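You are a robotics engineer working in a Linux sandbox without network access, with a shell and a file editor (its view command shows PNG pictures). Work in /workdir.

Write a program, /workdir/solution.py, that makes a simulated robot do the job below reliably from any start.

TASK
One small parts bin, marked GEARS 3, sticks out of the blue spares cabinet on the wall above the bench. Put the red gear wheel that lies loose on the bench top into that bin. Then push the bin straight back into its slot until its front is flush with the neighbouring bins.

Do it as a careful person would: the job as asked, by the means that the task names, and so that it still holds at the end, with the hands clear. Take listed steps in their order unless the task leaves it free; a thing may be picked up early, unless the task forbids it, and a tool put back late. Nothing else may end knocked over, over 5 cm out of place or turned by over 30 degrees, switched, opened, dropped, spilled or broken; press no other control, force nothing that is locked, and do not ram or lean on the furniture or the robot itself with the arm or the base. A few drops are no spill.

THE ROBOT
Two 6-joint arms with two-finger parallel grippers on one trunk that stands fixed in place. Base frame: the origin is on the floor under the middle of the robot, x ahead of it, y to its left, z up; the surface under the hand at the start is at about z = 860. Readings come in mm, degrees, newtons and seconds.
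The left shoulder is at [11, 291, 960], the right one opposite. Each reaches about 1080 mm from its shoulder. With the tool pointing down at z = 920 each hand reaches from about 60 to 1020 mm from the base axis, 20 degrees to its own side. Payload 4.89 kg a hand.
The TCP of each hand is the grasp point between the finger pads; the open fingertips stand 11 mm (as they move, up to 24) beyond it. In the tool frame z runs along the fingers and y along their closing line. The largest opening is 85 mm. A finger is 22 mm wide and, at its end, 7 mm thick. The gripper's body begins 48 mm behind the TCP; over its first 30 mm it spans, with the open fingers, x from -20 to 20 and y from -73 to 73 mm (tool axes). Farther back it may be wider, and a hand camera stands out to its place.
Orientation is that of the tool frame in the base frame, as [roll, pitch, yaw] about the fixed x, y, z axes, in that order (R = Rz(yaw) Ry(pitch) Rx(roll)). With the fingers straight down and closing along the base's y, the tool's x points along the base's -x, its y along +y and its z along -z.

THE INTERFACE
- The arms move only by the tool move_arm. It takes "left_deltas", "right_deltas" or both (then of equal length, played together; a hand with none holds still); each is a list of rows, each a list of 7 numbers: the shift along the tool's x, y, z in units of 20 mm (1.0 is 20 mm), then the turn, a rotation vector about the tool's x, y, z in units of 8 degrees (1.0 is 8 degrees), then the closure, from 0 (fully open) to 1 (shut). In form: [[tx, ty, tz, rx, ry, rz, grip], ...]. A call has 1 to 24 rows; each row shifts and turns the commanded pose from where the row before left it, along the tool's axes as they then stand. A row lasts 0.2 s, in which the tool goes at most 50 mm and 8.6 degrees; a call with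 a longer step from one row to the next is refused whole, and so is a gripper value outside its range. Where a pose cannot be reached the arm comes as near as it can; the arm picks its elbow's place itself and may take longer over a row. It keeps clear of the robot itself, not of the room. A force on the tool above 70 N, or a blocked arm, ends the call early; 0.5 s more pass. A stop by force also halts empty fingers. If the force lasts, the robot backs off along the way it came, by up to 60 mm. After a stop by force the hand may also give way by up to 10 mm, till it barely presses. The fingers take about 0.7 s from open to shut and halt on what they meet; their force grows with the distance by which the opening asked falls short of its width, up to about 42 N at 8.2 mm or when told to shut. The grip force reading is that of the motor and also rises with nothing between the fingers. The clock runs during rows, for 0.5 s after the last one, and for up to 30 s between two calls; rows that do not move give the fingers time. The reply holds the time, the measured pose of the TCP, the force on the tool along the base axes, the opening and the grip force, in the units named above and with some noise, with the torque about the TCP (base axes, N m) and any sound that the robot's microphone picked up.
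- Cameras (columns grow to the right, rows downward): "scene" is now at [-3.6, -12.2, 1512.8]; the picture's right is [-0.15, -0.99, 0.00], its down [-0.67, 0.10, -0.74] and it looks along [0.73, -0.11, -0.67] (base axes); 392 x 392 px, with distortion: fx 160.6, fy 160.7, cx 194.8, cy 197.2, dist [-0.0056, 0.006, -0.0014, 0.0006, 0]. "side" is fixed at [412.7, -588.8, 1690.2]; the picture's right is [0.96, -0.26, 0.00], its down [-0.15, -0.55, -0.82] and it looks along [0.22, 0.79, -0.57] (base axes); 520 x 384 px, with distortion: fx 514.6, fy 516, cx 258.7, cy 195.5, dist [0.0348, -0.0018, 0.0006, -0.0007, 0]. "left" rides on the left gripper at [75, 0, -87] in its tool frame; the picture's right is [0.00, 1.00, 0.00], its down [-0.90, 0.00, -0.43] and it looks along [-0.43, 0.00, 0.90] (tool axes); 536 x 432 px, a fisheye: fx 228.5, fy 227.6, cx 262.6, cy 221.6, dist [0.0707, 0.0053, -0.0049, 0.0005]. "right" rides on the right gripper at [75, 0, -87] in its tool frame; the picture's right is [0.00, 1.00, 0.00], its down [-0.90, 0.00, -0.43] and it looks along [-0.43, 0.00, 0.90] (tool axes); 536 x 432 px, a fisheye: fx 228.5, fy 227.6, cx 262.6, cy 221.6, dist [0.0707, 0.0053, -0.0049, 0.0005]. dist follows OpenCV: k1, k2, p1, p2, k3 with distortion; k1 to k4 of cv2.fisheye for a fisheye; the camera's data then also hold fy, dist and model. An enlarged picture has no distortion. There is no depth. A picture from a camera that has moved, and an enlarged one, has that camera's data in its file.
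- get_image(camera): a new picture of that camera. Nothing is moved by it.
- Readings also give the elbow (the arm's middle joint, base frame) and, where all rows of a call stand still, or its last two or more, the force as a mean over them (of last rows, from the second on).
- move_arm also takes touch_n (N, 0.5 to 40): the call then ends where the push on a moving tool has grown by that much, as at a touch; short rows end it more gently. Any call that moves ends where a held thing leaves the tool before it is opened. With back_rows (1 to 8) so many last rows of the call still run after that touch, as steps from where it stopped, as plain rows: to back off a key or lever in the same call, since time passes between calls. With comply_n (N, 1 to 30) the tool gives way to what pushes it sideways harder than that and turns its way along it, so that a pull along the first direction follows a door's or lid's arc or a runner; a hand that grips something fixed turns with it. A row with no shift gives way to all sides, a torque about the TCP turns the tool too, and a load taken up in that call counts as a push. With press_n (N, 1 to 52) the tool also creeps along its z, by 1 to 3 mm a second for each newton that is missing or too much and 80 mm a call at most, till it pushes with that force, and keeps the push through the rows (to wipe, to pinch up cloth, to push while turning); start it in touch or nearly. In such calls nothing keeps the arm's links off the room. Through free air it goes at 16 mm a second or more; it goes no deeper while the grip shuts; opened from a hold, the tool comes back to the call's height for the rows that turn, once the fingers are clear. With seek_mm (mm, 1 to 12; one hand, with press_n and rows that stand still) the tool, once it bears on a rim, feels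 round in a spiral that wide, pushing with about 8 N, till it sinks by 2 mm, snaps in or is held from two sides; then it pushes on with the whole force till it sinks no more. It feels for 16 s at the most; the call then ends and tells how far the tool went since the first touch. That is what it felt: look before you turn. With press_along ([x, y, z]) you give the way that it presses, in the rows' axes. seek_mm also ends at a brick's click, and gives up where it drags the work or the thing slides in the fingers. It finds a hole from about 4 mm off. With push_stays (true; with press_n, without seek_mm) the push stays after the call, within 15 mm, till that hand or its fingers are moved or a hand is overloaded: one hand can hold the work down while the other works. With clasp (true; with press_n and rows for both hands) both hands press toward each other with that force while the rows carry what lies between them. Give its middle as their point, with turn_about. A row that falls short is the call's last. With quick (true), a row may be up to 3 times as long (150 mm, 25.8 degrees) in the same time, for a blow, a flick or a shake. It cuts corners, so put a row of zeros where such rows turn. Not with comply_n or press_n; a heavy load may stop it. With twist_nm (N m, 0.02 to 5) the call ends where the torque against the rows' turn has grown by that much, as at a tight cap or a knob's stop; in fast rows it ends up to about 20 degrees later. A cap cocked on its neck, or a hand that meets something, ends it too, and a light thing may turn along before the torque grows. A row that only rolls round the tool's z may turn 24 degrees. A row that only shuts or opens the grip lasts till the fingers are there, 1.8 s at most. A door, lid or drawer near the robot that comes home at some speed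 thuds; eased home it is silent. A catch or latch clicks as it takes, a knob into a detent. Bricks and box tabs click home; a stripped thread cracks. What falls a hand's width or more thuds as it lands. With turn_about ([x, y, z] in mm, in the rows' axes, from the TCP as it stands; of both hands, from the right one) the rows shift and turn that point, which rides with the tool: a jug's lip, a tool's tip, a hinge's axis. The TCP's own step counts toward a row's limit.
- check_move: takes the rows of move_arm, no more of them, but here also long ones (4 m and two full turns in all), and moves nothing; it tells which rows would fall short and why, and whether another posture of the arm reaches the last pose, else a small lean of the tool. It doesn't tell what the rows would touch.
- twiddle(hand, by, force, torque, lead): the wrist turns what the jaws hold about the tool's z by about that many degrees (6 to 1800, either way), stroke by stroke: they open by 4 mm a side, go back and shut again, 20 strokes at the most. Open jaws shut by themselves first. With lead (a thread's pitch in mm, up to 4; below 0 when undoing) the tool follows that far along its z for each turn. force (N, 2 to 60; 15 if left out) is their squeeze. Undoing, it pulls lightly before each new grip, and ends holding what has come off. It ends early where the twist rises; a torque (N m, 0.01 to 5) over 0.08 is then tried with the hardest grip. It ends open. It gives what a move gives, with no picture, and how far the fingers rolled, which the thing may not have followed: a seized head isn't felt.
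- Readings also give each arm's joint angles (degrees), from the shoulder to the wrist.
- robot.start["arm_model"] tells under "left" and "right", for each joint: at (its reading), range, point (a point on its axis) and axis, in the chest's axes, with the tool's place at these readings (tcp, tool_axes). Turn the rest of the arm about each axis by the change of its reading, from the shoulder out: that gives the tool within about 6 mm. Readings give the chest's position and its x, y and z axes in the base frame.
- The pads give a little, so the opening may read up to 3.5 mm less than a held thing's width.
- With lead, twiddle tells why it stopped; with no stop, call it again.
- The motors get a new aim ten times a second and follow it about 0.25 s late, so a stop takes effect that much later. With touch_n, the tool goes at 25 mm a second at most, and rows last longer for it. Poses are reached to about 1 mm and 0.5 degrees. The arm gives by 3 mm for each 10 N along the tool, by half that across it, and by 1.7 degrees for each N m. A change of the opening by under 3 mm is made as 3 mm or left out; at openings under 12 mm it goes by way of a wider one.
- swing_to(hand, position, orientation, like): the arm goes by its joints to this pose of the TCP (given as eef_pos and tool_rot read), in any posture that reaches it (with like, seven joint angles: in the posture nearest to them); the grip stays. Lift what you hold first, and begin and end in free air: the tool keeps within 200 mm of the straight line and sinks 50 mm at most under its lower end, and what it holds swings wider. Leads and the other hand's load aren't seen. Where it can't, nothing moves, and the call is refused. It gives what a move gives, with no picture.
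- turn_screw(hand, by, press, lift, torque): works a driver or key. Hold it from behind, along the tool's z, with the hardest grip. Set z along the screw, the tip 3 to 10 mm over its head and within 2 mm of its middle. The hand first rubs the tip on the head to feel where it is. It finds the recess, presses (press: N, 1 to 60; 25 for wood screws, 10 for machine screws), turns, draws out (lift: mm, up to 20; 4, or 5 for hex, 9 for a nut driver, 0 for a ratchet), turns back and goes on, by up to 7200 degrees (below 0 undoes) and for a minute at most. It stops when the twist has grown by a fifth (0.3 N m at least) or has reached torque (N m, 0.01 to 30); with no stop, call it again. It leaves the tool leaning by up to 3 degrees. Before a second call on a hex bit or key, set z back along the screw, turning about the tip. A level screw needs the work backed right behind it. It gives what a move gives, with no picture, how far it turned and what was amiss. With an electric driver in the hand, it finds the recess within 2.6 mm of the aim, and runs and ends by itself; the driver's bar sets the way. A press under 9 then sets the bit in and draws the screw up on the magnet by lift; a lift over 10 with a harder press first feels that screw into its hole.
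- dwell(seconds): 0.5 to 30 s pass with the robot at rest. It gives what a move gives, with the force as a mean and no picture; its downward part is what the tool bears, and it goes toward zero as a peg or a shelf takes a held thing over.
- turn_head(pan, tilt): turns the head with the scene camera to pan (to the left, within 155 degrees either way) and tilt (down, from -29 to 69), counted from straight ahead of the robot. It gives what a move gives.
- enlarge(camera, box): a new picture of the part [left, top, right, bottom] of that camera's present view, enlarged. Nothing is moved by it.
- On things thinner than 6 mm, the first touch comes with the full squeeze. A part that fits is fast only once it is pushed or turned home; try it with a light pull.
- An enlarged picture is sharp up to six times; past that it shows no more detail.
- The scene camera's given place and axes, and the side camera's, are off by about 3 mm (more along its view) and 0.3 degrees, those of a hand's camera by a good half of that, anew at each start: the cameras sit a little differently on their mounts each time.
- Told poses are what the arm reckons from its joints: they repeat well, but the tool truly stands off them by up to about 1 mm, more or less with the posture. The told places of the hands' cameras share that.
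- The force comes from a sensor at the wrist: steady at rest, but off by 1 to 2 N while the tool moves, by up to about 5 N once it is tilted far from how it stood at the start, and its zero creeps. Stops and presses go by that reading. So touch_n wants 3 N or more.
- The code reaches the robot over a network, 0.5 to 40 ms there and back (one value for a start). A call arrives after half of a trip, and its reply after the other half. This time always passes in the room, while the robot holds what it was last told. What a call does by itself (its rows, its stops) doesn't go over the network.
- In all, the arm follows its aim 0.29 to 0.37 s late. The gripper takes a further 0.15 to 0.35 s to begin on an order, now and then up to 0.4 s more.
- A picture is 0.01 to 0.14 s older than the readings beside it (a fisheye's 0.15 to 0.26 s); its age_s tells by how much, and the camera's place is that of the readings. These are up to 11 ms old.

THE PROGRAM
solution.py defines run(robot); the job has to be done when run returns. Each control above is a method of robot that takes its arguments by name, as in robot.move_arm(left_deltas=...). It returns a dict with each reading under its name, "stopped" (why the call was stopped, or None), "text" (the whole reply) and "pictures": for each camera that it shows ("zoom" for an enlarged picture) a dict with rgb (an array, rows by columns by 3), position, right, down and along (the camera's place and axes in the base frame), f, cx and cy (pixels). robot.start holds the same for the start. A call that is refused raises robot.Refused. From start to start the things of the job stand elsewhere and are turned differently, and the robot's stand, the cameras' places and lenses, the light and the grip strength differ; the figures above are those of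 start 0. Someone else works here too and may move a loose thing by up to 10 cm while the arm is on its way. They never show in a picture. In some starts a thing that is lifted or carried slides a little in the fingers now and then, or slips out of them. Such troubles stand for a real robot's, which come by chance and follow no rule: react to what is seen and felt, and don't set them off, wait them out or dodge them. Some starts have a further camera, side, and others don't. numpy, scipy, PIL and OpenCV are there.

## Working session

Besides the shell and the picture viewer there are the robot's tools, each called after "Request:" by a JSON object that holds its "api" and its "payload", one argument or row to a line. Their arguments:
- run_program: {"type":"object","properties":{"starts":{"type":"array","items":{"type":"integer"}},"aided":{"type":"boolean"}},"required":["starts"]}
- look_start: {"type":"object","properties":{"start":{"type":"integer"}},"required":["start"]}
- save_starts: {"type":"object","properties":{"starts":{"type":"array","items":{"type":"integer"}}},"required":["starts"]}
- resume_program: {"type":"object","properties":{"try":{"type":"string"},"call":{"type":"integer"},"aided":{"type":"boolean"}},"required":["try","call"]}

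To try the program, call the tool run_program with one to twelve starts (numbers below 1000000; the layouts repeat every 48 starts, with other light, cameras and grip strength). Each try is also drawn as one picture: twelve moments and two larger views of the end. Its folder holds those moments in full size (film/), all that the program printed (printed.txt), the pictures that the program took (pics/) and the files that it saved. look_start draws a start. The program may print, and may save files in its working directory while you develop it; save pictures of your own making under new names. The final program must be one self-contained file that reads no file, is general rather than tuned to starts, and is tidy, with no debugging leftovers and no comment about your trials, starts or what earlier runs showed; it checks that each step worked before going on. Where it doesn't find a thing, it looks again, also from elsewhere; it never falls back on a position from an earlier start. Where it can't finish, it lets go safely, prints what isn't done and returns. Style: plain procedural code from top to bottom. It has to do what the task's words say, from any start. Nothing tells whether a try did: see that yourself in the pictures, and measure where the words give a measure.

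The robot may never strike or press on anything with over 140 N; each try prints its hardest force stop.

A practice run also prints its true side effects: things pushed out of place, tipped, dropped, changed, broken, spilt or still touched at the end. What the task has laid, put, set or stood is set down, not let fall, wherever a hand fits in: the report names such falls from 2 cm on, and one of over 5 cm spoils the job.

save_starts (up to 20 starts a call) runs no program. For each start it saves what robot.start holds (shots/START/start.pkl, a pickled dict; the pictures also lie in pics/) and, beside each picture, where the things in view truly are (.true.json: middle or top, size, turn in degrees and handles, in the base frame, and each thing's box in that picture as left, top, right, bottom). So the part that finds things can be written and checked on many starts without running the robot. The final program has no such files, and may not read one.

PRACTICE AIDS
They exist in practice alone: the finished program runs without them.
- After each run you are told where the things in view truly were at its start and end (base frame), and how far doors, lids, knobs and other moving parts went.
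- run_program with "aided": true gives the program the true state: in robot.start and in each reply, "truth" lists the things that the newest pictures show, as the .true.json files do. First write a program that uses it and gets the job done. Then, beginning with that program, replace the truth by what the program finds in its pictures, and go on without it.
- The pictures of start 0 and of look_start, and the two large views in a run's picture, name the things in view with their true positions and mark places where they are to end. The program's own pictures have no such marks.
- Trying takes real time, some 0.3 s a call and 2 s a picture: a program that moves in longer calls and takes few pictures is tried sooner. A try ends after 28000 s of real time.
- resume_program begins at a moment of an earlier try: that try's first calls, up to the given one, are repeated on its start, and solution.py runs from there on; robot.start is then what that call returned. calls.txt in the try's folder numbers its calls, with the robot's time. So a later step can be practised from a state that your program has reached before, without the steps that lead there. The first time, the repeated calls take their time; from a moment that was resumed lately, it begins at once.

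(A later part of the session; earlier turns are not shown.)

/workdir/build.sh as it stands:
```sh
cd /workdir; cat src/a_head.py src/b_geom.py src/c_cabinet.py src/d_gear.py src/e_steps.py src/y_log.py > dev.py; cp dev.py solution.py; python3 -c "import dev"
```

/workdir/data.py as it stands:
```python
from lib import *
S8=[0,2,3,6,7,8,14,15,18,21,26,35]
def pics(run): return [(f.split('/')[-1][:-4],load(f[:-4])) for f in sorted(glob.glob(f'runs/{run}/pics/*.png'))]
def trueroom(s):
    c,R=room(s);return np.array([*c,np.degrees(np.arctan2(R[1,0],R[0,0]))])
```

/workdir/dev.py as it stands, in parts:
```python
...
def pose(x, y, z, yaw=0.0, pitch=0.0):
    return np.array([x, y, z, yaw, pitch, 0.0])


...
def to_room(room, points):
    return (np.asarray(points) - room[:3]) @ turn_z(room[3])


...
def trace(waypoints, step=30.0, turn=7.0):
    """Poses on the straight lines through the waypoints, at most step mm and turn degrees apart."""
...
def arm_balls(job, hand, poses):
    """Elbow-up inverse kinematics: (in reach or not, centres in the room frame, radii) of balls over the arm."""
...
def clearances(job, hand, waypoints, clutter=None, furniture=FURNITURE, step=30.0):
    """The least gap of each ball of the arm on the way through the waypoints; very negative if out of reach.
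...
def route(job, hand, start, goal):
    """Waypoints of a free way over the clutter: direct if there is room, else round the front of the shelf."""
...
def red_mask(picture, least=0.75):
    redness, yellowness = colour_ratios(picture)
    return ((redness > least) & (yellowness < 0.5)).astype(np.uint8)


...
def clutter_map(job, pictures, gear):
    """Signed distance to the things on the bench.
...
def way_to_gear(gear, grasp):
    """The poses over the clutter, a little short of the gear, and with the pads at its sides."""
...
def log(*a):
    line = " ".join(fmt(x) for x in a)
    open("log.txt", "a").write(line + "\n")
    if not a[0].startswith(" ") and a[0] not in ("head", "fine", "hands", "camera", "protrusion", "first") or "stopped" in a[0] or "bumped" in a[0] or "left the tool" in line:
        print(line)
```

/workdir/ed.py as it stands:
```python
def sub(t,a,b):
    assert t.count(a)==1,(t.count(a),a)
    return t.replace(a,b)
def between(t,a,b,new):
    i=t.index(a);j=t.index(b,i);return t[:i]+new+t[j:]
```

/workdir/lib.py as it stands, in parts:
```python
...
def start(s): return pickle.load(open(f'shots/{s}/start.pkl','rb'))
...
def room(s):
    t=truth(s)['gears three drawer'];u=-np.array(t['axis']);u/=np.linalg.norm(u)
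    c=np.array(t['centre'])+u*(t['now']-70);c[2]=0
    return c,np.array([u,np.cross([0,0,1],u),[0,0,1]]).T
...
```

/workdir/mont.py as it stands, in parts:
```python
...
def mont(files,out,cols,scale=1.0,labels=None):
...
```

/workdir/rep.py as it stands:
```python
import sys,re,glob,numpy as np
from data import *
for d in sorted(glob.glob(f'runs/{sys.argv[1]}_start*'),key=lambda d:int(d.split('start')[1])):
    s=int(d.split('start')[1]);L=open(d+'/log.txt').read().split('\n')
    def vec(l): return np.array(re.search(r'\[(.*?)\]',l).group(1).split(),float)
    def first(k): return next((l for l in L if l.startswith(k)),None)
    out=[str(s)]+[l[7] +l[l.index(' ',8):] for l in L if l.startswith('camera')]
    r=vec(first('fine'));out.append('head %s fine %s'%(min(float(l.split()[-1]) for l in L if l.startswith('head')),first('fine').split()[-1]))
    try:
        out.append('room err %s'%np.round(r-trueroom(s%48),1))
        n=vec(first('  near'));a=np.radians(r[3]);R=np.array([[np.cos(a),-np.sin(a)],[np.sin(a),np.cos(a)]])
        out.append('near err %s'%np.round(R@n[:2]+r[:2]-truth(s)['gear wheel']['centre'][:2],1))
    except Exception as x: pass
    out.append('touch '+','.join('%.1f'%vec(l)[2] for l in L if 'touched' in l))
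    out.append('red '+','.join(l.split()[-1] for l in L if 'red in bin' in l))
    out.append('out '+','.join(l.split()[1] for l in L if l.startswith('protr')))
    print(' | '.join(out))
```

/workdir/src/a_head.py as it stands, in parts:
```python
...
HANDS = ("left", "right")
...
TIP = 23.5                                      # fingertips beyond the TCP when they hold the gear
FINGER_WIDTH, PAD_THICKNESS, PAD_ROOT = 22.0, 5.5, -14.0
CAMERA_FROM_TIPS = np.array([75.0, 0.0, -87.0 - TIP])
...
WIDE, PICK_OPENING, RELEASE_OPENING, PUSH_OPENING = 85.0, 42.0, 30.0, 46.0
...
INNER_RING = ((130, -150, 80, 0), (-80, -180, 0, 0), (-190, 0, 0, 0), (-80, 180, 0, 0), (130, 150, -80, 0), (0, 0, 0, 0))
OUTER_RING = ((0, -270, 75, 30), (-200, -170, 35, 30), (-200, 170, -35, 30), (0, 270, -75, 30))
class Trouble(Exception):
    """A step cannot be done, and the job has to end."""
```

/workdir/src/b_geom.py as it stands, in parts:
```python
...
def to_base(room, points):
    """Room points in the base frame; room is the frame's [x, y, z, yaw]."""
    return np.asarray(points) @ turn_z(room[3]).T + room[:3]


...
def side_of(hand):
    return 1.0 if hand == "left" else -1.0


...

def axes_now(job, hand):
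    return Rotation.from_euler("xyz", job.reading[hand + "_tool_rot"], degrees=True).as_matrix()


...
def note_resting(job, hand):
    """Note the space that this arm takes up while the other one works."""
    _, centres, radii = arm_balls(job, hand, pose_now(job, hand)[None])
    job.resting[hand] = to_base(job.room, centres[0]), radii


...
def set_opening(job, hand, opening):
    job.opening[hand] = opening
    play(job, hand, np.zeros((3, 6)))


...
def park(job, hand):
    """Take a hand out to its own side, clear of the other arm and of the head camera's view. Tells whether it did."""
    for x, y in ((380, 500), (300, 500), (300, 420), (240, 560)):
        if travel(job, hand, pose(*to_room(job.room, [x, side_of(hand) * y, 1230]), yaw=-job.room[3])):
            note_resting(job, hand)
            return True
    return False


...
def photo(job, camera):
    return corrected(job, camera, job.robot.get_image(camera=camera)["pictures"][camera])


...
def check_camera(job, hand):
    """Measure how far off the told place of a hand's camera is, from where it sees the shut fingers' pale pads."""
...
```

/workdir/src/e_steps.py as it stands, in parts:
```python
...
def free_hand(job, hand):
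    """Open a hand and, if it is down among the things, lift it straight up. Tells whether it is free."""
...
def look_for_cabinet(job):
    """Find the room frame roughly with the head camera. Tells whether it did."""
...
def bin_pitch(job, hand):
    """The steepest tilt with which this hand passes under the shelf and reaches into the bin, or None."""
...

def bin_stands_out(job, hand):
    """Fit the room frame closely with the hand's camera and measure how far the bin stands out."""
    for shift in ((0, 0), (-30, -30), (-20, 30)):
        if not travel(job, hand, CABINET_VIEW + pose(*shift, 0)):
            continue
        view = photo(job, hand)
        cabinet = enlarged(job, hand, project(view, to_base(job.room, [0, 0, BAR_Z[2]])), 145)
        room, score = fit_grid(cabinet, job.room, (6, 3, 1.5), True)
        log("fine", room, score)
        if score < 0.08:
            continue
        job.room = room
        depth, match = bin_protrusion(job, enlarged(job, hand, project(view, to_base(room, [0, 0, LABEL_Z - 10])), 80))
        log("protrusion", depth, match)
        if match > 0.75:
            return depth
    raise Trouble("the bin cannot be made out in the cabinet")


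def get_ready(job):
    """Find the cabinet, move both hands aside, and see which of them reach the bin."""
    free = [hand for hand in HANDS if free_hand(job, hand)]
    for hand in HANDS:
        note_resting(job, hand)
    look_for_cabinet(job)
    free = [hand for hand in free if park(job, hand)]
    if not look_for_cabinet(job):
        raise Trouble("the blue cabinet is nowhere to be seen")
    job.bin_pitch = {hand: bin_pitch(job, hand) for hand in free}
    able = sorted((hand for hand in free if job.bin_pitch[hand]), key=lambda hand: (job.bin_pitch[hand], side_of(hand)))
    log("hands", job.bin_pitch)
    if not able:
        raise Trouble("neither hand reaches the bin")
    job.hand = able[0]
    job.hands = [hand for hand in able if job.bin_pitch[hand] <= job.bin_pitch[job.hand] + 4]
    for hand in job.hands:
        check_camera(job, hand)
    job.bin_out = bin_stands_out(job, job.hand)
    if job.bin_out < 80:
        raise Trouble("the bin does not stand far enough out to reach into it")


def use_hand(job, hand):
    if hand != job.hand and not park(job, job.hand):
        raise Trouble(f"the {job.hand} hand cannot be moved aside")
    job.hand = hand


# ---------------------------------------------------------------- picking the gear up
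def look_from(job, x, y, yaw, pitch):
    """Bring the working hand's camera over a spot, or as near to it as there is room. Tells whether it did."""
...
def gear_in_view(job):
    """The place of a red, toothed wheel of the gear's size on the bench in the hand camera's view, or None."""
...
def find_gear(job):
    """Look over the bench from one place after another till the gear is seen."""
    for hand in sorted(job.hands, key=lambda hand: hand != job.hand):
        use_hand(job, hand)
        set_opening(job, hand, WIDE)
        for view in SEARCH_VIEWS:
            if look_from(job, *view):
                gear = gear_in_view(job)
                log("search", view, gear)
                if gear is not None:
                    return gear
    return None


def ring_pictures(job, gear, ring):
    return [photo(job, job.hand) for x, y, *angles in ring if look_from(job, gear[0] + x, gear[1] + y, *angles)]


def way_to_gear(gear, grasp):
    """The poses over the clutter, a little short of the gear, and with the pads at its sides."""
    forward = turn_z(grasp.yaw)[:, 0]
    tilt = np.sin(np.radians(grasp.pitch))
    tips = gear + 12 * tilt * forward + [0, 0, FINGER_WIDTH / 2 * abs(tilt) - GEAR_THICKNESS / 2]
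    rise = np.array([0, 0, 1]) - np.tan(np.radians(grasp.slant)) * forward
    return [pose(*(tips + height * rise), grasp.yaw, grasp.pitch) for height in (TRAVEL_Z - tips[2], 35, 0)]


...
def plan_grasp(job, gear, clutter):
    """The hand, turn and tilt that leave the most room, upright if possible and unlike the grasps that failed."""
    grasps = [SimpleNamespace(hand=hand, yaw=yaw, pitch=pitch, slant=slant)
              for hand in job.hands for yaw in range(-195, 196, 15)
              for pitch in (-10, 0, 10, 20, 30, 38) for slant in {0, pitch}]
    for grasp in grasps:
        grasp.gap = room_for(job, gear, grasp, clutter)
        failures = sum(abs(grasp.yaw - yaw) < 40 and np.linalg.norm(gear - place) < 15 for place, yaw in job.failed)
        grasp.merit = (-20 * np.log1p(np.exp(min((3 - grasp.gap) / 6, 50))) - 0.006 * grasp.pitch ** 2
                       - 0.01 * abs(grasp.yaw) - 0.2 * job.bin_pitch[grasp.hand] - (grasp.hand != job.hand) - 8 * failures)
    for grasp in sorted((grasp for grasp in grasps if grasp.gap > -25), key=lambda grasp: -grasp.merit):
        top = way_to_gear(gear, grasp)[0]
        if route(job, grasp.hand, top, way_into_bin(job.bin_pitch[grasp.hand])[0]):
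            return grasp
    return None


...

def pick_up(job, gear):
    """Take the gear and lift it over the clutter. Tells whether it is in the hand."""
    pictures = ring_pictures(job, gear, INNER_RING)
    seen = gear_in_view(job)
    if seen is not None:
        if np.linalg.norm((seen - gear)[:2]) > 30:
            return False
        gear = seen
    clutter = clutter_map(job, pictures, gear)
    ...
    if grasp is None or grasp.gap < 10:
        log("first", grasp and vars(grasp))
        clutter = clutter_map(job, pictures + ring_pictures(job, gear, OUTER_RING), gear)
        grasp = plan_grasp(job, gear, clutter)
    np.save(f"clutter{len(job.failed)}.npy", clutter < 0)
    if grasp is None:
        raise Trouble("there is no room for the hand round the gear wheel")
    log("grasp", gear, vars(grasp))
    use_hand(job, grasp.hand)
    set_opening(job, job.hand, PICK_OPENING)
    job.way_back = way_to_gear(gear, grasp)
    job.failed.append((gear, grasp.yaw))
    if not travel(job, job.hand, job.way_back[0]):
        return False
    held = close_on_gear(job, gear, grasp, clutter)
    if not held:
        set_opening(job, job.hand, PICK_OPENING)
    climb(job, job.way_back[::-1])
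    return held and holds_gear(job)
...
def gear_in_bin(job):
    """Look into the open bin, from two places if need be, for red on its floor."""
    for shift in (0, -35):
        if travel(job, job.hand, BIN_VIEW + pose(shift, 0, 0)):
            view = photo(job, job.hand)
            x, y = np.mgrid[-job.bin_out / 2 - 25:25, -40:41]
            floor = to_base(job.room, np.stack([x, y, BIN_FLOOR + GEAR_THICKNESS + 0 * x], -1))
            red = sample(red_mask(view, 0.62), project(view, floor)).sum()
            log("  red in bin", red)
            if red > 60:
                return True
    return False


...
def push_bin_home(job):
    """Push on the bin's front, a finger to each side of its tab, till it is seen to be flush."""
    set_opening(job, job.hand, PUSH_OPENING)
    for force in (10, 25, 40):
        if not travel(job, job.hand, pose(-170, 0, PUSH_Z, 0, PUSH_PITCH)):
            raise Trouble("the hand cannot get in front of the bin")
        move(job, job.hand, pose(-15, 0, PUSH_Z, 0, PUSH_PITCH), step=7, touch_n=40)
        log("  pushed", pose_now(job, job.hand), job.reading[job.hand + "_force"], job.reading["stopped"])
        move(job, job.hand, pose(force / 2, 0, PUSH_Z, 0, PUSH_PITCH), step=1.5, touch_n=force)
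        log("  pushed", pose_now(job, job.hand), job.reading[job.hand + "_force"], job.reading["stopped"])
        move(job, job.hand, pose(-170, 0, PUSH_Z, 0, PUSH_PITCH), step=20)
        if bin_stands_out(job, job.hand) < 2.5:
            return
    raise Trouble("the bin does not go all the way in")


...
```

View /workdir/my/re6.png

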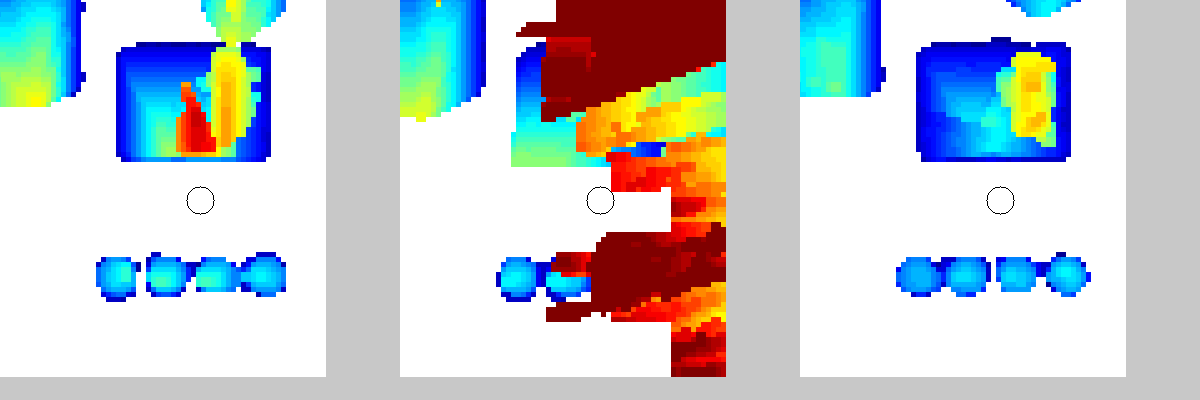

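```bash
cd /workdir; grep -h "^head" runs/012_*/log.txt | awk '{printf "%s ",$NF}'; python3 - <<'E'
from ed import *
a=open('src/a_head.py').read()
a=sub(a,"22.0, 5.5, -14.0","22.0, 5.5, -13.0")
open('src/a_head.py','w').write(a)
b=open('src/b_geom.py').read()
b=sub(b,"((380, 500), (300, 500), (300, 420), (240, 560))","((250, 600), (380, 500), (300, 420))")
open('src/b_geom.py','w').write(b)
e=open('src/e_steps.py').read()
e=between(e,"def get_ready","def use_hand",'''def get_ready(job):
    """Find the cabinet, move the hands aside, and see which of them can carry the gear to the bin."""
    job.hands = [hand for hand in HANDS if free_hand(job, hand)]
    for hand in HANDS:
        note_resting(job, hand)
    look_for_cabinet(job)
    job.hands = [hand for hand in job.hands if park(job, hand)]
    if not look_for_cabinet(job):
        raise Trouble("the blue cabinet is nowhere to be seen")
    for hand in job.hands:
        check_camera(job, hand)
    pitches = {hand: pitch for hand in job.hands if (pitch := bin_pitch(job, hand))}
    log("hands", pitches)
    if not pitches:
        raise Trouble("neither hand reaches the bin")
    job.hand = min(pitches, key=lambda hand: (pitches[hand], side_of(hand)))
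    job.carriers = {hand: pitch for hand, pitch in pitches.items() if pitch <= pitches[job.hand] + 4}
    if bin_stands_out(job) < 80:
        raise Trouble("the bin does not stand far enough out to reach into it")


''')
e=sub(e,"def bin_stands_out(job, hand):","def bin_stands_out(job):")
i=e.index("def bin_stands_out");j=e.index("def get_ready")
e=e[:i]+e[i:j].replace("(job, hand","(job, job.hand")+e[j:]
e=sub(e,"bin_stands_out(job, job.hand) < 2.5","bin_stands_out(job) < 2.5")
e=e.replace("job.bin_pitch[","job.carriers[")
e=sub(e,"-job.bin_out / 2 - 25:25","-75:25")
e=sub(e,"for hand in job.hands for yaw","for hand in job.carriers for yaw")
e=sub(e,"(-10, 0, 10, 20, 30, 38)","(-30, -20, -10, 0, 10, 20, 30, 38, 45)")
e=sub(e,"grasp.gap > -25","grasp.gap > -8")
e=between(e,"def ring_pictures","def way_to_gear","")
e=between(e,"def pick_up","    use_hand(job, grasp.hand)",'''def survey(job, gear):
    """Map the things round the gear, from ever more sides till there is a roomy grasp. Gives the grasp and the map."""
    gear_y = to_base(job.room, gear)[1]
    pictures = []
    for hand in sorted(job.hands, key=lambda hand: -side_of(hand) * gear_y - 100 * (hand == job.hand)):
        use_hand(job, hand)
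        for ring in (INNER_RING, OUTER_RING):
            pictures += [photo(job, hand) for x, y, *angles in ring if look_from(job, gear[0] + x, gear[1] + y, *angles)]
            clutter = clutter_map(job, pictures, gear)
            grasp = plan_grasp(job, gear, clutter)
            np.save(f"clutter{len(job.failed)}.npy", clutter < 0)
            log("grasp", hand, len(pictures), grasp and vars(grasp))
            if grasp and grasp.gap > (10 if ring is INNER_RING else 5):
                return grasp, clutter
    return grasp, clutter


def pick_up(job, gear):
    """Take the gear and lift it over the clutter. Tells whether it is in the hand."""
    grasp, clutter = survey(job, gear)
    if grasp is None:
        job.failed.append((gear, 0))
        return False
''')
e=sub(e,'''                if gear is not None:
                    return gear
''','''                if gear is not None:
                    closer = gear_in_view(job) if look_from(job, *gear[:2], *view[2:]) else None
                    log("  closer", closer)
                    return gear if closer is None else closer
''')
e=sub(e,'''        use_hand(job, hand)
        set_opening(job, hand, WIDE)
''','''        use_hand(job, hand, WIDE)
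''')
e=sub(e,'''        use_hand(job, hand)
        for ring''','''        use_hand(job, hand, WIDE)
        for ring''')
e=sub(e,'''    use_hand(job, grasp.hand)
    set_opening(job, job.hand, PICK_OPENING)
''','''    use_hand(job, grasp.hand, PICK_OPENING)
''')
e=sub(e,'def use_hand(job, hand):\n','def use_hand(job, hand, opening):\n    """Go on with this hand, opened so far; the other one rests aside."""\n')
e=sub(e,'''    job.hand = hand
''','''    job.hand = hand
    set_opening(job, hand, opening)
''')
open('src/e_steps.py','w').write(e)
E
sh build.sh
```

```text
0.0762 0.0951 0.0321 0.0477 0.0575 0.0676 0.0744 0.0709 0.0459 0.0485 0.0656 0.0848 
```

Request:
{"api": "run_program", "payload": {
  "starts": [2,25,32,6,9,14]
}}

```text
start 2: the program ran to its end; ended at 275 s after 147 calls; force stops 0; side effects: none; picture: runs/013_start2/film.png
truly, at the start (base frame, mm): gear wheel middle [491.0, -214.0, 864.0], turned -56.0 degrees; gears three drawer inside top [788.0, 20.0, 1139.0], turned -90.0 degrees; gears three drawer middle [806.0, 20.0, 1151.0], slid to 100.0 (shut 0.0, open 110.0); toy carousel top middle [450.0, 67.0, 995.0], turned to -0.0 degrees (shut 0.0, open 360.0)
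truly, at the end (base frame, mm): gear wheel middle [912.0, 18.0, 1145.0], turned -77.0 degrees; gears three drawer middle [906.0, 20.0, 1151.0], slid to -0.0 (shut 0.0, open 110.0); light bulb middle [450.0, 414.0, 917.0], turned -90.0 degrees; light bulb middle [450.0, 350.0, 917.0], turned -90.0 degrees; toy boat cabin middle [475.0, 505.0, 877.0], turned 0.0 degrees; battery middle [440.0, -363.0, 890.0], turned -74.0 degrees; light bulb middle [450.0, 286.0, 917.0], turned -90.0 degrees; battery tester contact slide middle [608.0, -325.0, 984.0], slid to -0.0 (shut 0.0, open 26.0); wooden toy boat middle [420.0, 645.0, 877.0], turned -90.0 degrees; toy boat cabin middle [550.0, 505.0, 877.0], turned 0.0 degrees; battery middle [440.0, -313.0, 890.0], turned -96.0 degrees; bulb stand middle [450.0, 350.0, 875.0], turned -90.0 degrees; wooden toy boat middle [530.0, 645.0, 877.0], turned -90.0 degrees; cordless glue gun power switch middle [750.0, 618.0, 1046.0], turned to 0.0 degrees (shut 0.0, open 90.0); battery middle [440.0, -263.0, 890.0], turned -93.0 degrees
truly, parts that move: gears three drawer slides from 0 (shut) to 110 (open) mm: 100 at the start, -0 to 100 on the way, -0 at the end; toy carousel top turns from 0 (shut) to 360 (open) degrees: -0 at the start, -0 to -0 on the way, -0 at the end; cordless glue gun power switch turns from 0 (shut) to 90 (open) degrees: 0 at the start, 0 to 0 on the way, 0 at the end; battery tester contact slide slides from 0 (shut) to 26 (open) mm: -0 at the start, -0 to -0 on the way, -0 at the end; knobs three drawer slides from 0 (shut) to 110 (open) mm: 0 at the start, 0 to 0 on the way, 0 at the end; motors three drawer slides from 0 (shut) to 110 (open) mm: -0 at the start, -0 to -0 on the way, -0 at the end; knobs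 two drawer slides from 0 (shut) to 110 (open) mm: 0 at the start, 0 to 0 on the way, 0 at the end; knobs four drawer slides from 0 (shut) to 110 (open) mm: 0 at the start, 0 to 0 on the way, 0 at the end
search (-420, -130, 0, 0) [-345.3 -233.2 864.0]
grasp right 6 left -180 10 0 16.4 -13.4
search (-420, -130, 0, 0) [-346.0 -233.0 864.0]
grasp right 6 right 15 -20 0 9.84 -16.1
grasp right 10 right 0 -20 0 12.1 -14.3
search (-420, -130, 0, 0) [-345.9 -311.5 864.0]
grasp right 6 right -150 10 0 2.26 -25.2
grasp right 10 right 15 -10 0 7.41 -16.6
Done: the gear wheel is in the bin, and the bin is flush.

start 25: the program ran to its end; ended at 336 s after 172 calls; force stops 0; side effects: none; picture: runs/013_start25/film.png
truly, at the start (base frame, mm): gear wheel middle [470.0, -209.0, 864.0], turned 165.0 degrees; gears three drawer inside top [888.0, 120.0, 1139.0], turned -90.0 degrees; gears three drawer middle [906.0, 120.0, 1151.0], slid to 100.0 (shut 0.0, open 110.0)
truly, at the end (base frame, mm): gear wheel middle [1018.0, 119.0, 1145.0], turned 141.0 degrees; gears three drawer middle [1006.0, 120.0, 1151.0], slid to -0.0 (shut 0.0, open 110.0); light bulb middle [550.0, 514.0, 917.0], turned -90.0 degrees; light bulb middle [550.0, 450.0, 917.0], turned -90.0 degrees; light bulb middle [550.0, 386.0, 917.0], turned -90.0 degrees; bulb stand middle [550.0, 450.0, 875.0], turned -90.0 degrees; toy boat cabin middle [575.0, 605.0, 877.0], turned 0.0 degrees; battery middle [540.0, -310.0, 890.0], turned -74.0 degrees
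truly, parts that move: gears three drawer slides from 0 (shut) to 110 (open) mm: 100 at the start, -0 to 100 on the way, -0 at the end; toy carousel top turns from 0 (shut) to 360 (open) degrees: -0 at the start, -0 to -0 on the way, -0 at the end; knobs three drawer slides from 0 (shut) to 110 (open) mm: 0 at the start, 0 to 0 on the way, 0 at the end; knobs two drawer slides from 0 (shut) to 110 (open) mm: 0 at the start, 0 to 0 on the way, 0 at the end; motors three drawer slides from 0 (shut) to 110 (open) mm: -0 at the start, -0 to -0 on the way, -0 at the end; knobs four drawer slides from 0 (shut) to 110 (open) mm: 0 at the start, 0 to 0 on the way, 0 at the end; motors two drawer slides from 0 (shut) to 110 (open) mm: -0 at the start, -0 to -0 on the way, -0 at the end; motors four drawer slides from 0 (shut) to 110 (open) mm: -0 at the start, -0 to -0 on the way, -0 at the end
search (-420, -130, 0, 0) [-465.5 -328.3 864.0]
grasp right 6 left 0 -10 0 18.3 -11.1
  climb stopped stopped in row 15 (left hand): the held thing left the tool; the commanded 
search (-420, -130, 0, 0) [-465.1 -326.2 864.0]
grasp right 6 left -150 0 0 9.6 -16.2
grasp right 10 left -45 20 20 13.4 -15.1
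  carry stopped stopped in row 7 (left hand): the held thing left the tool; the commanded p [-399.2 -140.5 1162.9 -24.2 29.4 -0.3]
search (-420, -130, 0, 0) [-444.1 -234.0 864.0]
grasp right 6 left -45 -10 0 15.2 -12.5
Done: the gear wheel is in the bin, and the bin is flush.

start 32: the program ran to its end; ended at 202 s after 108 calls; force stops 0; side effects: none; picture: runs/013_start32/film.png
truly, at the start (base frame, mm): gear wheel middle [388.0, -224.0, 864.0], turned 62.0 degrees; gears three drawer inside top [788.0, 120.0, 1139.0], turned -90.0 degrees; gears three drawer middle [806.0, 120.0, 1151.0], slid to 100.0 (shut 0.0, open 110.0); toy carousel top middle [450.0, 131.0, 995.0], turned to -0.0 degrees (shut 0.0, open 360.0); toy carousel battery lid middle [444.0, 48.0, 943.0], turned to -0.0 degrees (shut 0.0, open 100.0)
truly, at the end (base frame, mm): gear wheel middle [902.0, 120.0, 1145.0], turned 57.0 degrees; gears three drawer inside top [888.0, 120.0, 1139.0], turned -90.0 degrees; gears three drawer middle [906.0, 120.0, 1151.0], slid to -0.0 (shut 0.0, open 110.0); light bulb middle [450.0, 514.0, 917.0], turned -90.0 degrees; light bulb middle [450.0, 450.0, 917.0], turned -90.0 degrees; light bulb middle [450.0, 386.0, 917.0], turned -90.0 degrees; bulb stand middle [450.0, 450.0, 875.0], turned -90.0 degrees; toy boat cabin middle [475.0, 605.0, 877.0], turned 0.0 degrees; battery middle [440.0, -299.0, 890.0], turned -74.0 degrees; toy boat cabin middle [550.0, 605.0, 877.0], turned 0.0 degrees; lamp tester test key middle [655.0, 495.0, 909.0], slid to -0.0 (shut 0.0, open 3.0); battery middle [440.0, -249.0, 890.0], turned -96.0 degrees; battery tester contact slide middle [608.0, -225.0, 984.0], slid to -0.0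 (shut 0.0, open 26.0)
truly, parts that move: gears three drawer slides from 0 (shut) to 110 (open) mm: 100 at the start, -0 to 100 on the way, -0 at the end; toy carousel top turns from 0 (shut) to 360 (open) degrees: -0 at the start, -0 to -0 on the way, -0 at the end; toy carousel battery lid turns from 0 (shut) to 100 (open) degrees: -0 at the start, -0 to -0 on the way, -0 at the end; lamp tester test key slides from 0 (shut) to 3 (open) mm: -0 at the start, -0 to -0 on the way, -0 at the end; battery tester contact slide slides from 0 (shut) to 26 (open) mm: -0 at the start, -0 to -0 on the way, -0 at the end; knobs three drawer slides from 0 (shut) to 110 (open) mm: 0 at the start, 0 to 0 on the way, 0 at the end; motors three drawer slides from 0 (shut) to 110 (open) mm: -0 at the start, -0 to -0 on the way, -0 at the end; knobs two drawer slides from 0 (shut) to 110 (open) mm: 0 at the start, 0 to 0 on the way, 0 at the end
search (-420, -130, 0, 0) [-446.0 -345.5 864.0]
grasp right 6 right 0 10 10 14.6 -11.3
search (-420, -130, 0, 0) [-460.3 -409.1 864.0]
grasp right 6 right 0 0 0 24.3 -8.56
Done: the gear wheel is in the bin, and the bin is flush.

start 6: the program ran to its end; ended at 142 s after 79 calls; force stops 0; side effects: none; picture: runs/013_start6/film.png
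truly, at the start (base frame, mm): gear wheel middle [316.0, 18.0, 864.0], turned -173.0 degrees; gears three drawer inside top [738.0, 120.0, 1139.0], turned -90.0 degrees; gears three drawer middle [756.0, 120.0, 1151.0], slid to 100.0 (shut 0.0, open 110.0); battery tester contact slide middle [558.0, -225.0, 984.0], slid to -0.0 (shut 0.0, open 26.0); battery tester middle [560.0, -190.0, 927.0], turned -90.0 degrees; battery middle [390.0, -147.0, 890.0], turned -74.0 degrees; battery charger right contact clip middle [694.0, -35.0, 990.0], turned to 100.0 degrees (shut 0.0, open 100.0); waxing pad middle [705.0, -240.0, 876.0]; battery middle [390.0, -97.0, 890.0], turned -96.0 degrees; motors five drawer middle [856.0, -64.0, 1207.0], slid to 0.0 (shut 0.0, open 110.0); knobs five drawer middle [856.0, -64.0, 1263.0], slid to 0.0 (shut 0.0, open 110.0); gears five drawer middle [856.0, -64.0, 1151.0], slid to 0.0 (shut 0.0, open 110.0); wheels five drawer middle [856.0, -64.0, 1095.0], slid to 0.0 (shut 0.0, open 110.0); toy carousel top middle [400.0, 283.0, 995.0], turned to -0.0 degrees (shut 0.0, open 360.0); battery middle [390.0, -47.0, 890.0], turned -92.0 degrees
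truly, at the end (base frame, mm): gear wheel middle [862.0, 118.0, 1145.0], turned -167.0 degrees; gears three drawer inside top [838.0, 120.0, 1139.0], turned -90.0 degrees; gears three drawer middle [856.0, 120.0, 1151.0], slid to -0.0 (shut 0.0, open 110.0); light bulb middle [400.0, 514.0, 917.0], turned -90.0 degrees; light bulb middle [400.0, 450.0, 917.0], turned -90.0 degrees; toy carousel top middle [400.0, 283.0, 995.0], turned to -0.0 degrees (shut 0.0, open 360.0); light bulb middle [400.0, 386.0, 917.0], turned -90.0 degrees; bulb stand middle [400.0, 450.0, 875.0], turned -90.0 degrees; toy boat cabin middle [425.0, 605.0, 877.0], turned 0.0 degrees; toy boat cabin middle [500.0, 605.0, 877.0], turned 0.0 degrees; lamp tester test key middle [605.0, 495.0, 909.0], slid to -0.0 (shut 0.0, open 3.0); battery tester contact slide middle [558.0, -225.0, 984.0], slid to -0.0 (shut 0.0, open 26.0); toy carousel battery lid middle [394.0, 200.0, 943.0], turned to -0.0 degrees (shut 0.0, open 100.0); cordless glue gun power switch middle [700.0, 718.0, 1046.0], turned to 0.0 degrees (shut 0.0, open 90.0); toy carousel middle [400.0, 243.0, 898.0], turned -90.0 degrees
truly, parts that move: gears three drawer slides from 0 (shut) to 110 (open) mm: 100 at the start, -0 to 100 on the way, -0 at the end; battery tester contact slide slides from 0 (shut) to 26 (open) mm: -0 at the start, -0 to -0 on the way, -0 at the end; battery charger right contact clip turns from 0 (shut) to 100 (open) degrees: 100 at the start, 100 to 100 on the way, 100 at the end; motors five drawer slides from 0 (shut) to 110 (open) mm: 0 at the start, 0 to 0 on the way, 0 at the end; knobs five drawer slides from 0 (shut) to 110 (open) mm: 0 at the start, 0 to 0 on the way, 0 at the end; gears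 five drawer slides from 0 (shut) to 110 (open) mm: 0 at the start, 0 to 0 on the way, 0 at the end; wheels five drawer slides from 0 (shut) to 110 (open) mm: 0 at the start, 0 to 0 on the way, 0 at the end; toy carousel top turns from 0 (shut) to 360 (open) degrees: -0 at the start, -0 to -0 on the way, -0 at the end
search (-420, -130, 0, 0) [-470.9 -100.8 864.0]
grasp right 6 right 0 0 0 30.8 -8.19
Done: the gear wheel is in the bin, and the bin is flush.

start 9: the program ran to its end; ended at 187 s after 105 calls; force stops 0; side effects: none; picture: runs/013_start9/film.png
truly, at the start (base frame, mm): gear wheel middle [513.0, -116.0, 864.0], turned -41.0 degrees; gears three drawer inside top [788.0, 120.0, 1139.0], turned -90.0 degrees; gears three drawer middle [806.0, 120.0, 1151.0], slid to 100.0 (shut 0.0, open 110.0); toy carousel top middle [450.0, 200.0, 995.0], turned to -0.0 degrees (shut 0.0, open 360.0); toy carousel battery lid middle [444.0, 117.0, 943.0], turned to -0.0 degrees (shut 0.0, open 100.0)
truly, at the end (base frame, mm): gear wheel middle [910.0, 118.0, 1153.0], turned -93.0 degrees; gears three drawer inside top [888.0, 120.0, 1139.0], turned -90.0 degrees; gears three drawer middle [906.0, 120.0, 1151.0], slid to -0.0 (shut 0.0, open 110.0); light bulb middle [450.0, 514.0, 917.0], turned -90.0 degrees; light bulb middle [450.0, 450.0, 917.0], turned -90.0 degrees; light bulb middle [450.0, 386.0, 917.0], turned -90.0 degrees; bulb stand middle [450.0, 450.0, 875.0], turned -90.0 degrees; toy boat cabin middle [475.0, 605.0, 877.0], turned 0.0 degrees; toy carousel top middle [450.0, 200.0, 995.0], turned to -0.0 degrees (shut 0.0, open 360.0); toy boat cabin middle [550.0, 605.0, 877.0], turned 0.0 degrees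; lamp tester test key middle [655.0, 495.0, 909.0], slid to -0.0 (shut 0.0, open 3.0); battery tester contact slide middle [608.0, -225.0, 984.0], slid to -0.0 (shut 0.0, open 26.0)
truly, parts that move: gears three drawer slides from 0 (shut) to 110 (open) mm: 100 at the start, -0 to 100 on the way, -0 at the end; toy carousel top turns from 0 (shut) to 360 (open) degrees: -0 at the start, -0 to -0 on the way, -0 at the end; toy carousel battery lid turns from 0 (shut) to 100 (open) degrees: -0 at the start, -0 to -0 on the way, -0 at the end; lamp tester test key slides from 0 (shut) to 3 (open) mm: -0 at the start, -0 to -0 on the way, -0 at the end; battery tester contact slide slides from 0 (shut) to 26 (open) mm: -0 at the start, -0 to -0 on the way, -0 at the end; knobs three drawer slides from 0 (shut) to 110 (open) mm: 0 at the start, 0 to 0 on the way, 0 at the end; motors three drawer slides from 0 (shut) to 110 (open) mm: -0 at the start, -0 to -0 on the way, -0 at the end; knobs two drawer slides from 0 (shut) to 110 (open) mm: 0 at the start, 0 to 0 on the way, 0 at the end
search (-420, -130, 0, 0) [-323.5 -234.3 864.0]
grasp right 6 right -15 0 0 11.8 -12.3
search (-420, -130, 0, 0) [-276.0 -169.7 864.0]
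grasp right 6 right -30 10 10 22.1 -9.71
  in bin [-31.1 -0.2 1169.8 0.2 40.1 -0.4] stopped in row 5 (right hand): the held thing left the tool; the commanded  0
Done: the gear wheel is in the bin, and the bin is flush.

start 14: the program ran to its end; ended at 253 s after 139 calls; force stops 0; side effects: none; picture: runs/013_start14/film.png
truly, at the start (base frame, mm): gear wheel middle [409.0, 211.0, 864.0], turned 31.0 degrees; gears three drawer inside top [788.0, 170.0, 1139.0], turned -90.0 degrees; gears three drawer middle [806.0, 170.0, 1151.0], slid to 100.0 (shut 0.0, open 110.0); toy carousel top middle [497.0, 280.0, 995.0], turned to -0.0 degrees (shut 0.0, open 360.0)
truly, at the end (base frame, mm): gear wheel middle [896.0, 170.0, 1145.0], turned -9.0 degrees; gears three drawer inside top [888.0, 170.0, 1139.0], turned -90.0 degrees; gears three drawer middle [906.0, 170.0, 1151.0], slid to -0.0 (shut 0.0, open 110.0); light bulb middle [450.0, 500.0, 917.0], turned -90.0 degrees; light bulb middle [450.0, 564.0, 917.0], turned -90.0 degrees; light bulb middle [450.0, 436.0, 917.0], turned -90.0 degrees; toy carousel top middle [497.0, 280.0, 995.0], turned to -0.0 degrees (shut 0.0, open 360.0); bulb stand middle [450.0, 500.0, 875.0], turned -90.0 degrees; toy boat cabin middle [475.0, 655.0, 877.0], turned 0.0 degrees; toy boat cabin middle [550.0, 655.0, 877.0], turned 0.0 degrees; lamp tester test key middle [655.0, 545.0, 909.0], slid to -0.0 (shut 0.0, open 3.0); toy carousel battery lid middle [491.0, 197.0, 943.0], turned to -0.0 degrees (shut 0.0, open 100.0)
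truly, parts that move: gears three drawer slides from 0 (shut) to 110 (open) mm: 100 at the start, -0 to 100 on the way, -0 at the end; toy carousel top turns from 0 (shut) to 360 (open) degrees: -0 at the start, -0 to -0 on the way, -0 at the end; lamp tester test key slides from 0 (shut) to 3 (open) mm: -0 at the start, -0 to -0 on the way, -0 at the end; toy carousel battery lid turns from 0 (shut) to 100 (open) degrees: -0 at the start, -0 to -0 on the way, -0 at the end; knobs three drawer slides from 0 (shut) to 110 (open) mm: 0 at the start, 0 to 0 on the way, 0 at the end; motors three drawer slides from 0 (shut) to 110 (open) mm: -0 at the start, -0 to -0 on the way, -0 at the end; knobs two drawer slides from 0 (shut) to 110 (open) mm: 0 at the start, 0 to 0 on the way, 0 at the end; knobs four drawer slides from 0 (shut) to 110 (open) mm: 0 at the start, 0 to 0 on the way, 0 at the end
search (-420, -130, 0, 0) [-426.9 42.9 864.0]
grasp left 6 left 0 20 20 16 -12.6
search (-420, -130, 0, 0) [-457.1 -17.0 864.0]
grasp left 6 left 0 0 0 36 -8.08
  climb stopped stopped in row 7 (left hand): the held thing left the tool; the commanded p
search (-420, -130, 0, 0) [-456.3 -15.2 864.0]
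grasp left 6 left 45 0 0 31.6 -8.62
  in bin [-32.6 0.5 1170.1 -0.7 39.8 0.5] stopped in row 5 (left hand): the held thing left the tool; the commanded p 0
Done: the gear wheel is in the bin, and the bin is flush.
```

```bash
cd /workdir; python3 rep.py 013
```

```text
2 | l 0.901 -2 -0.25 | r 0.857 -0.25 0.25 | head 0.0557 fine 0.168 | room err [2.  0.6 1.8 0.1] | near err [  0.1 -79.1] | touch 859.4,1153.7 | red 661 | out 100,0
6 | l 0.859 2 1.5 | r 0.862 -1.25 1.75 | head 0.0763 fine 0.171 | room err [-0.8 -0.6 -1.   0. ] | near err [-0.6  0.3] | touch 859.5,1155.6 | red 509 | out 98,0
9 | l 0.852 0.25 -2 | r 0.901 1 -2 | head 0.0467 fine 0.165 | room err [0.7 0.5 1.4 0.2] | near err [47.  66.8] | touch 860.2 | red 1275 | out 99.5,0
14 | l 0.874 0 1.5 | r 0.85 0.75 0.75 | head 0.0588 fine 0.164 | room err [-1.1 -0.1 -0.9  0.2] | near err [-30.8 -59.6] | touch 859.5,859.3 | red 196 | out 99.5,0
25 | l 0.873 -1.5 -2.25 | r 0.85 0 2 | head 0.0704 fine 0.172 | room err [ 0.9  0.3  0.1 -0.1] | near err [-0.3  0.4] | touch 860.2,862.2,860.3,1154.0 | red 0,0,692 | out 100,0
32 | l 0.887 0 0.75 | r 0.85 0.25 2.5 | head 0.0699 fine 0.169 | room err [-2.9 -0.2  0.4 -0.2] | near err [-15.7 -63.9] | touch 858.7,1154.5 | red 366 | out 99,0
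```

```bash
cd /workdir; grep -v "head\|patch\|view" runs/013_start2/log.txt | cut -c1-110 | sed -n 6,10p; for s in 9 14 25; do echo $s; grep "held\|stopped\|touched" runs/013_start$s/log.txt | cut -c1-90 | tr '\n' ';'; echo; done; python3 - <<'E'
from data import *
import dev
ims=[];L=[]
for run in ('013_start9','013_start14','013_start25','009_start18'):
    for n,p in pics(run):
        if 'zoom' in n or n.startswith('000'): continue
        m=dev.red_mask(p,0.62)[235:285,245:280]
        g=p['rgb'][268:280].max(2)
        if m.sum()>300 and p['position'][2]>900 and np.median(g[:,222:230])<75 and np.median(g[:,296:304])<75:
            ims.append(cv2.resize(p['rgb'][215:310,215:310,::-1],None,fx=2,fy=2,interpolation=cv2.INTER_CUBIC));L.append(run[9:]+' '+n[:3]+' z%d'%p['position'][2])
mont(ims,'my/re7.png',7,1,L)
E
```

```text
search (-420, -130, 0, 0) [-345.3 -233.2 864.0]
  closer [-344.8 -233.9 864.0]
grasp right 6 left -180 10 0 16.4 -13.4
search (-420, -130, 0, 0) [-346.0 -233.0 864.0]
  closer [-346.1 -234.7 864.0]
9
  touched at [-276.1 -170.1 860.2 -30.2 10.0 -0.3] [-0.7, -0.2, 0.0];  held 23.7 1399;  held 23.7 1433;  held 23.7 1245;  in bin [-31.1 -0.2 1169.8 0.2 40.1 -0.4] stopped in row 5 (right hand): the held thing l;  pushed [-2.7 0.2 1151.6 -0.1 59.9 0.1] [-5.5, -2.0, 0.2] stopped in row 13 (right hand):;
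14
  touched at [-456.8 -17.0 859.5 0.4 -0.1 -0.2] [0.6, 0.4, 1.1];  held 23.6 1671;  climb stopped stopped in row 7 (left hand): the held thing left the tool; the commanded ;  touched at [-455.2 -15.9 859.3 45.0 -0.0 -0.1] [0.4, 0.7, 1.5];  held 23.6 1596;  held 23.6 1831;  held 23.6 1275;  in bin [-32.6 0.5 1170.1 -0.7 39.8 0.5] stopped in row 5 (left hand): the held thing lef;  pushed [-0.9 0.1 1149.8 -0.6 59.8 0.6] [0.8, -1.1, -0.6] stopped in row 15 (left hand): ;
25
  touched at [-469.8 -330.1 860.2 -0.1 -10.0 -0.2] [0.4, -0.6, 1.0];  held 23.5 1670;  climb stopped stopped in row 15 (left hand): the held thing left the tool; the commanded;  touched at [-464.2 -328.6 862.2 -45.2 20.0 0.0] [0.4, 0.9, 1.3];  held 23.5 1276;  held 23.5 1240;  carry stopped stopped in row 7 (left hand): the held thing left the tool; the commanded ;  touched at [-446.4 -232.4 860.3 -44.9 -10.0 -0.0] [-0.2, -0.3, 1.1];  held 24.1 1631;  held 24.1 1613;  held 24.1 1245;  touched at [-33.0 -0.2 1154.0 0.2 39.6 -0.2] [0.6, 0.6, 1.0];  pushed [-2.6 -0.1 1151.3 -0.0 60.0 -0.0] [-1.8, -0.5, 0.6] stopped in row 13 (left hand);
```

View /workdir/my/re7.png

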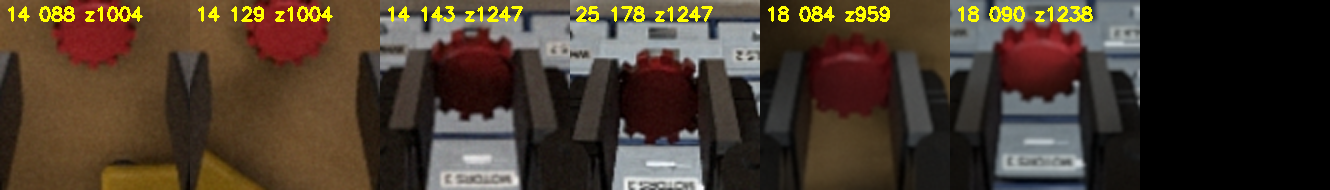

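```bash
cd /workdir; python3 - <<'E'
from data import *
import dev
ims=[];L=[]
for run in ('013_start9','013_start14','013_start25','009_start18','013_start32','013_start6'):
    for n,p in pics(run):
        if 'zoom' in n or n.startswith('000'): continue
        M=dev.red_mask(p,0.62);m=M[225:295,240:288].sum()
        if m>1000 and M[200:320,220:310].sum()<m+500 and abs(p['position'][2]-1000)>20:
            ims.append(cv2.resize(p['rgb'][215:310,215:310,::-1],None,fx=1.7,fy=1.7,interpolation=cv2.INTER_CUBIC));L.append(run[9:]+' %d'%p['position'][2])
mont(ims,'my/re7.png',9,1,L)
E
for s in 9 14; do grep -v get_image runs/013_start$s/calls.txt | tail -32 | head -18 | awk '{printf "%s:%s ",$1,$2}'; echo; done
```

```text
68:108.8 69:111.0 70:121.0 71:121.8 73:121.9 74:123.2 75:125.6 76:127.9 77:129.2 78:131.0 80:132.6 81:137.5 83:140.3 85:143.8 86:147.0 87:148.2 88:150.0 89:151.5 
102:173.6 103:176.1 104:185.9 105:186.8 107:186.9 108:188.2 109:190.7 110:193.1 111:194.4 112:196.3 114:198.0 115:202.9 117:206.6 119:210.2 120:213.7 121:214.9 122:216.8 123:218.3 
```

View /workdir/my/re7.png

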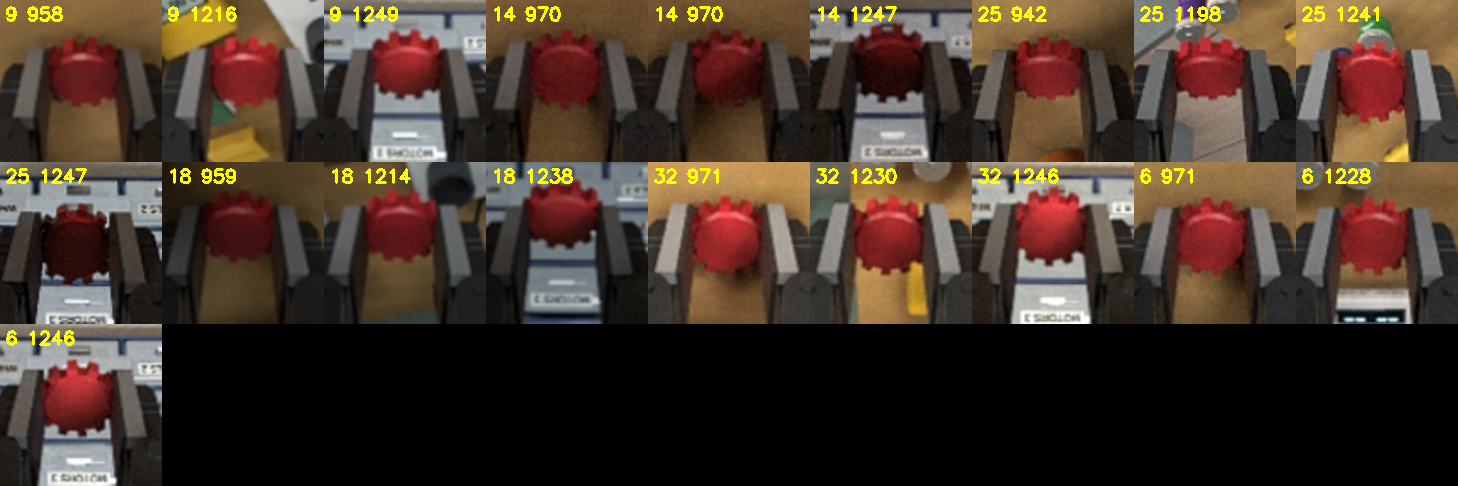

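```bash
cd /workdir; sed -n 36,52p runs/013_start2/calls.txt | tr '\n' ';'; cat > mock.py <<'E'
from data import *
import dev
from dev import pose,to_room,side_of,HANDS
from types import SimpleNamespace
def mock(s,room=None):
    st=start(s);job=SimpleNamespace(room=trueroom(s) if room is None else room,reading=st,robot=SimpleNamespace(start=st),failed=[],resting={})
    job.at={h:pose(*to_room(job.room,[250,side_of(h)*600,1230]),yaw=-job.room[3]) for h in HANDS}
    for h in HANDS: dev.note_resting(job,h)
    p={h:q for h in HANDS if (q:=dev.bin_pitch(job,h))}
    job.hand=min(p,key=lambda h:(p[h],side_of(h)));job.hands=list(HANDS)
    job.carriers={h:q for h,q in p.items() if q<=p[job.hand]+4}
    return job
dev.pose_now=lambda job,h: job.at[h].copy()
E
python3 - <<'E'
from mock import *
job=mock(2)
g=SimpleNamespace(hand='left',yaw=-180,pitch=10,slant=0)
top=dev.way_to_gear(np.array([-344.8,-233.9,864]),g)[0]
print(dev.route(job,'left',job.at['left'],top))
P=dev.trace([job.at['left'],top],30,15);print(dev.arm_balls(job,'left',P)[0].astype(int))
print([int(dev.clearances(job,'left',[p,p]).min()) for p in P])
E
```

```text
36 51.5 s get_image;37 55.0 s move_arm;38 55.0 s get_image;39 60.8 s move_arm;40 62.6 s move_arm;41 64.5 s move_arm;42 70.0 s move_arm;43 70.0 s get_image;44 70.0 s enlarge;45 71.9 s move_arm;46 71.9 s get_image;47 71.9 s enlarge;48 77.4 s move_arm;49 78.7 s move_arm;50 79.9 s move_arm;51 83.4 s move_arm;52 83.4 s get_image;None
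[1 1 1 1 1 1 1 1 1 1 1 1 1 1 1 1 1 1 1 1 1 1 1 1 1 1 1 1 1 1]
[20, 2, -20, -40, -49, -41, -19, 11, 44, 69, 88, 100, 106, 107, 103, 100, 96, 92, 88, 84, 80, 77, 73, 69, 65, 59, 50, 43, 40, 32]
```

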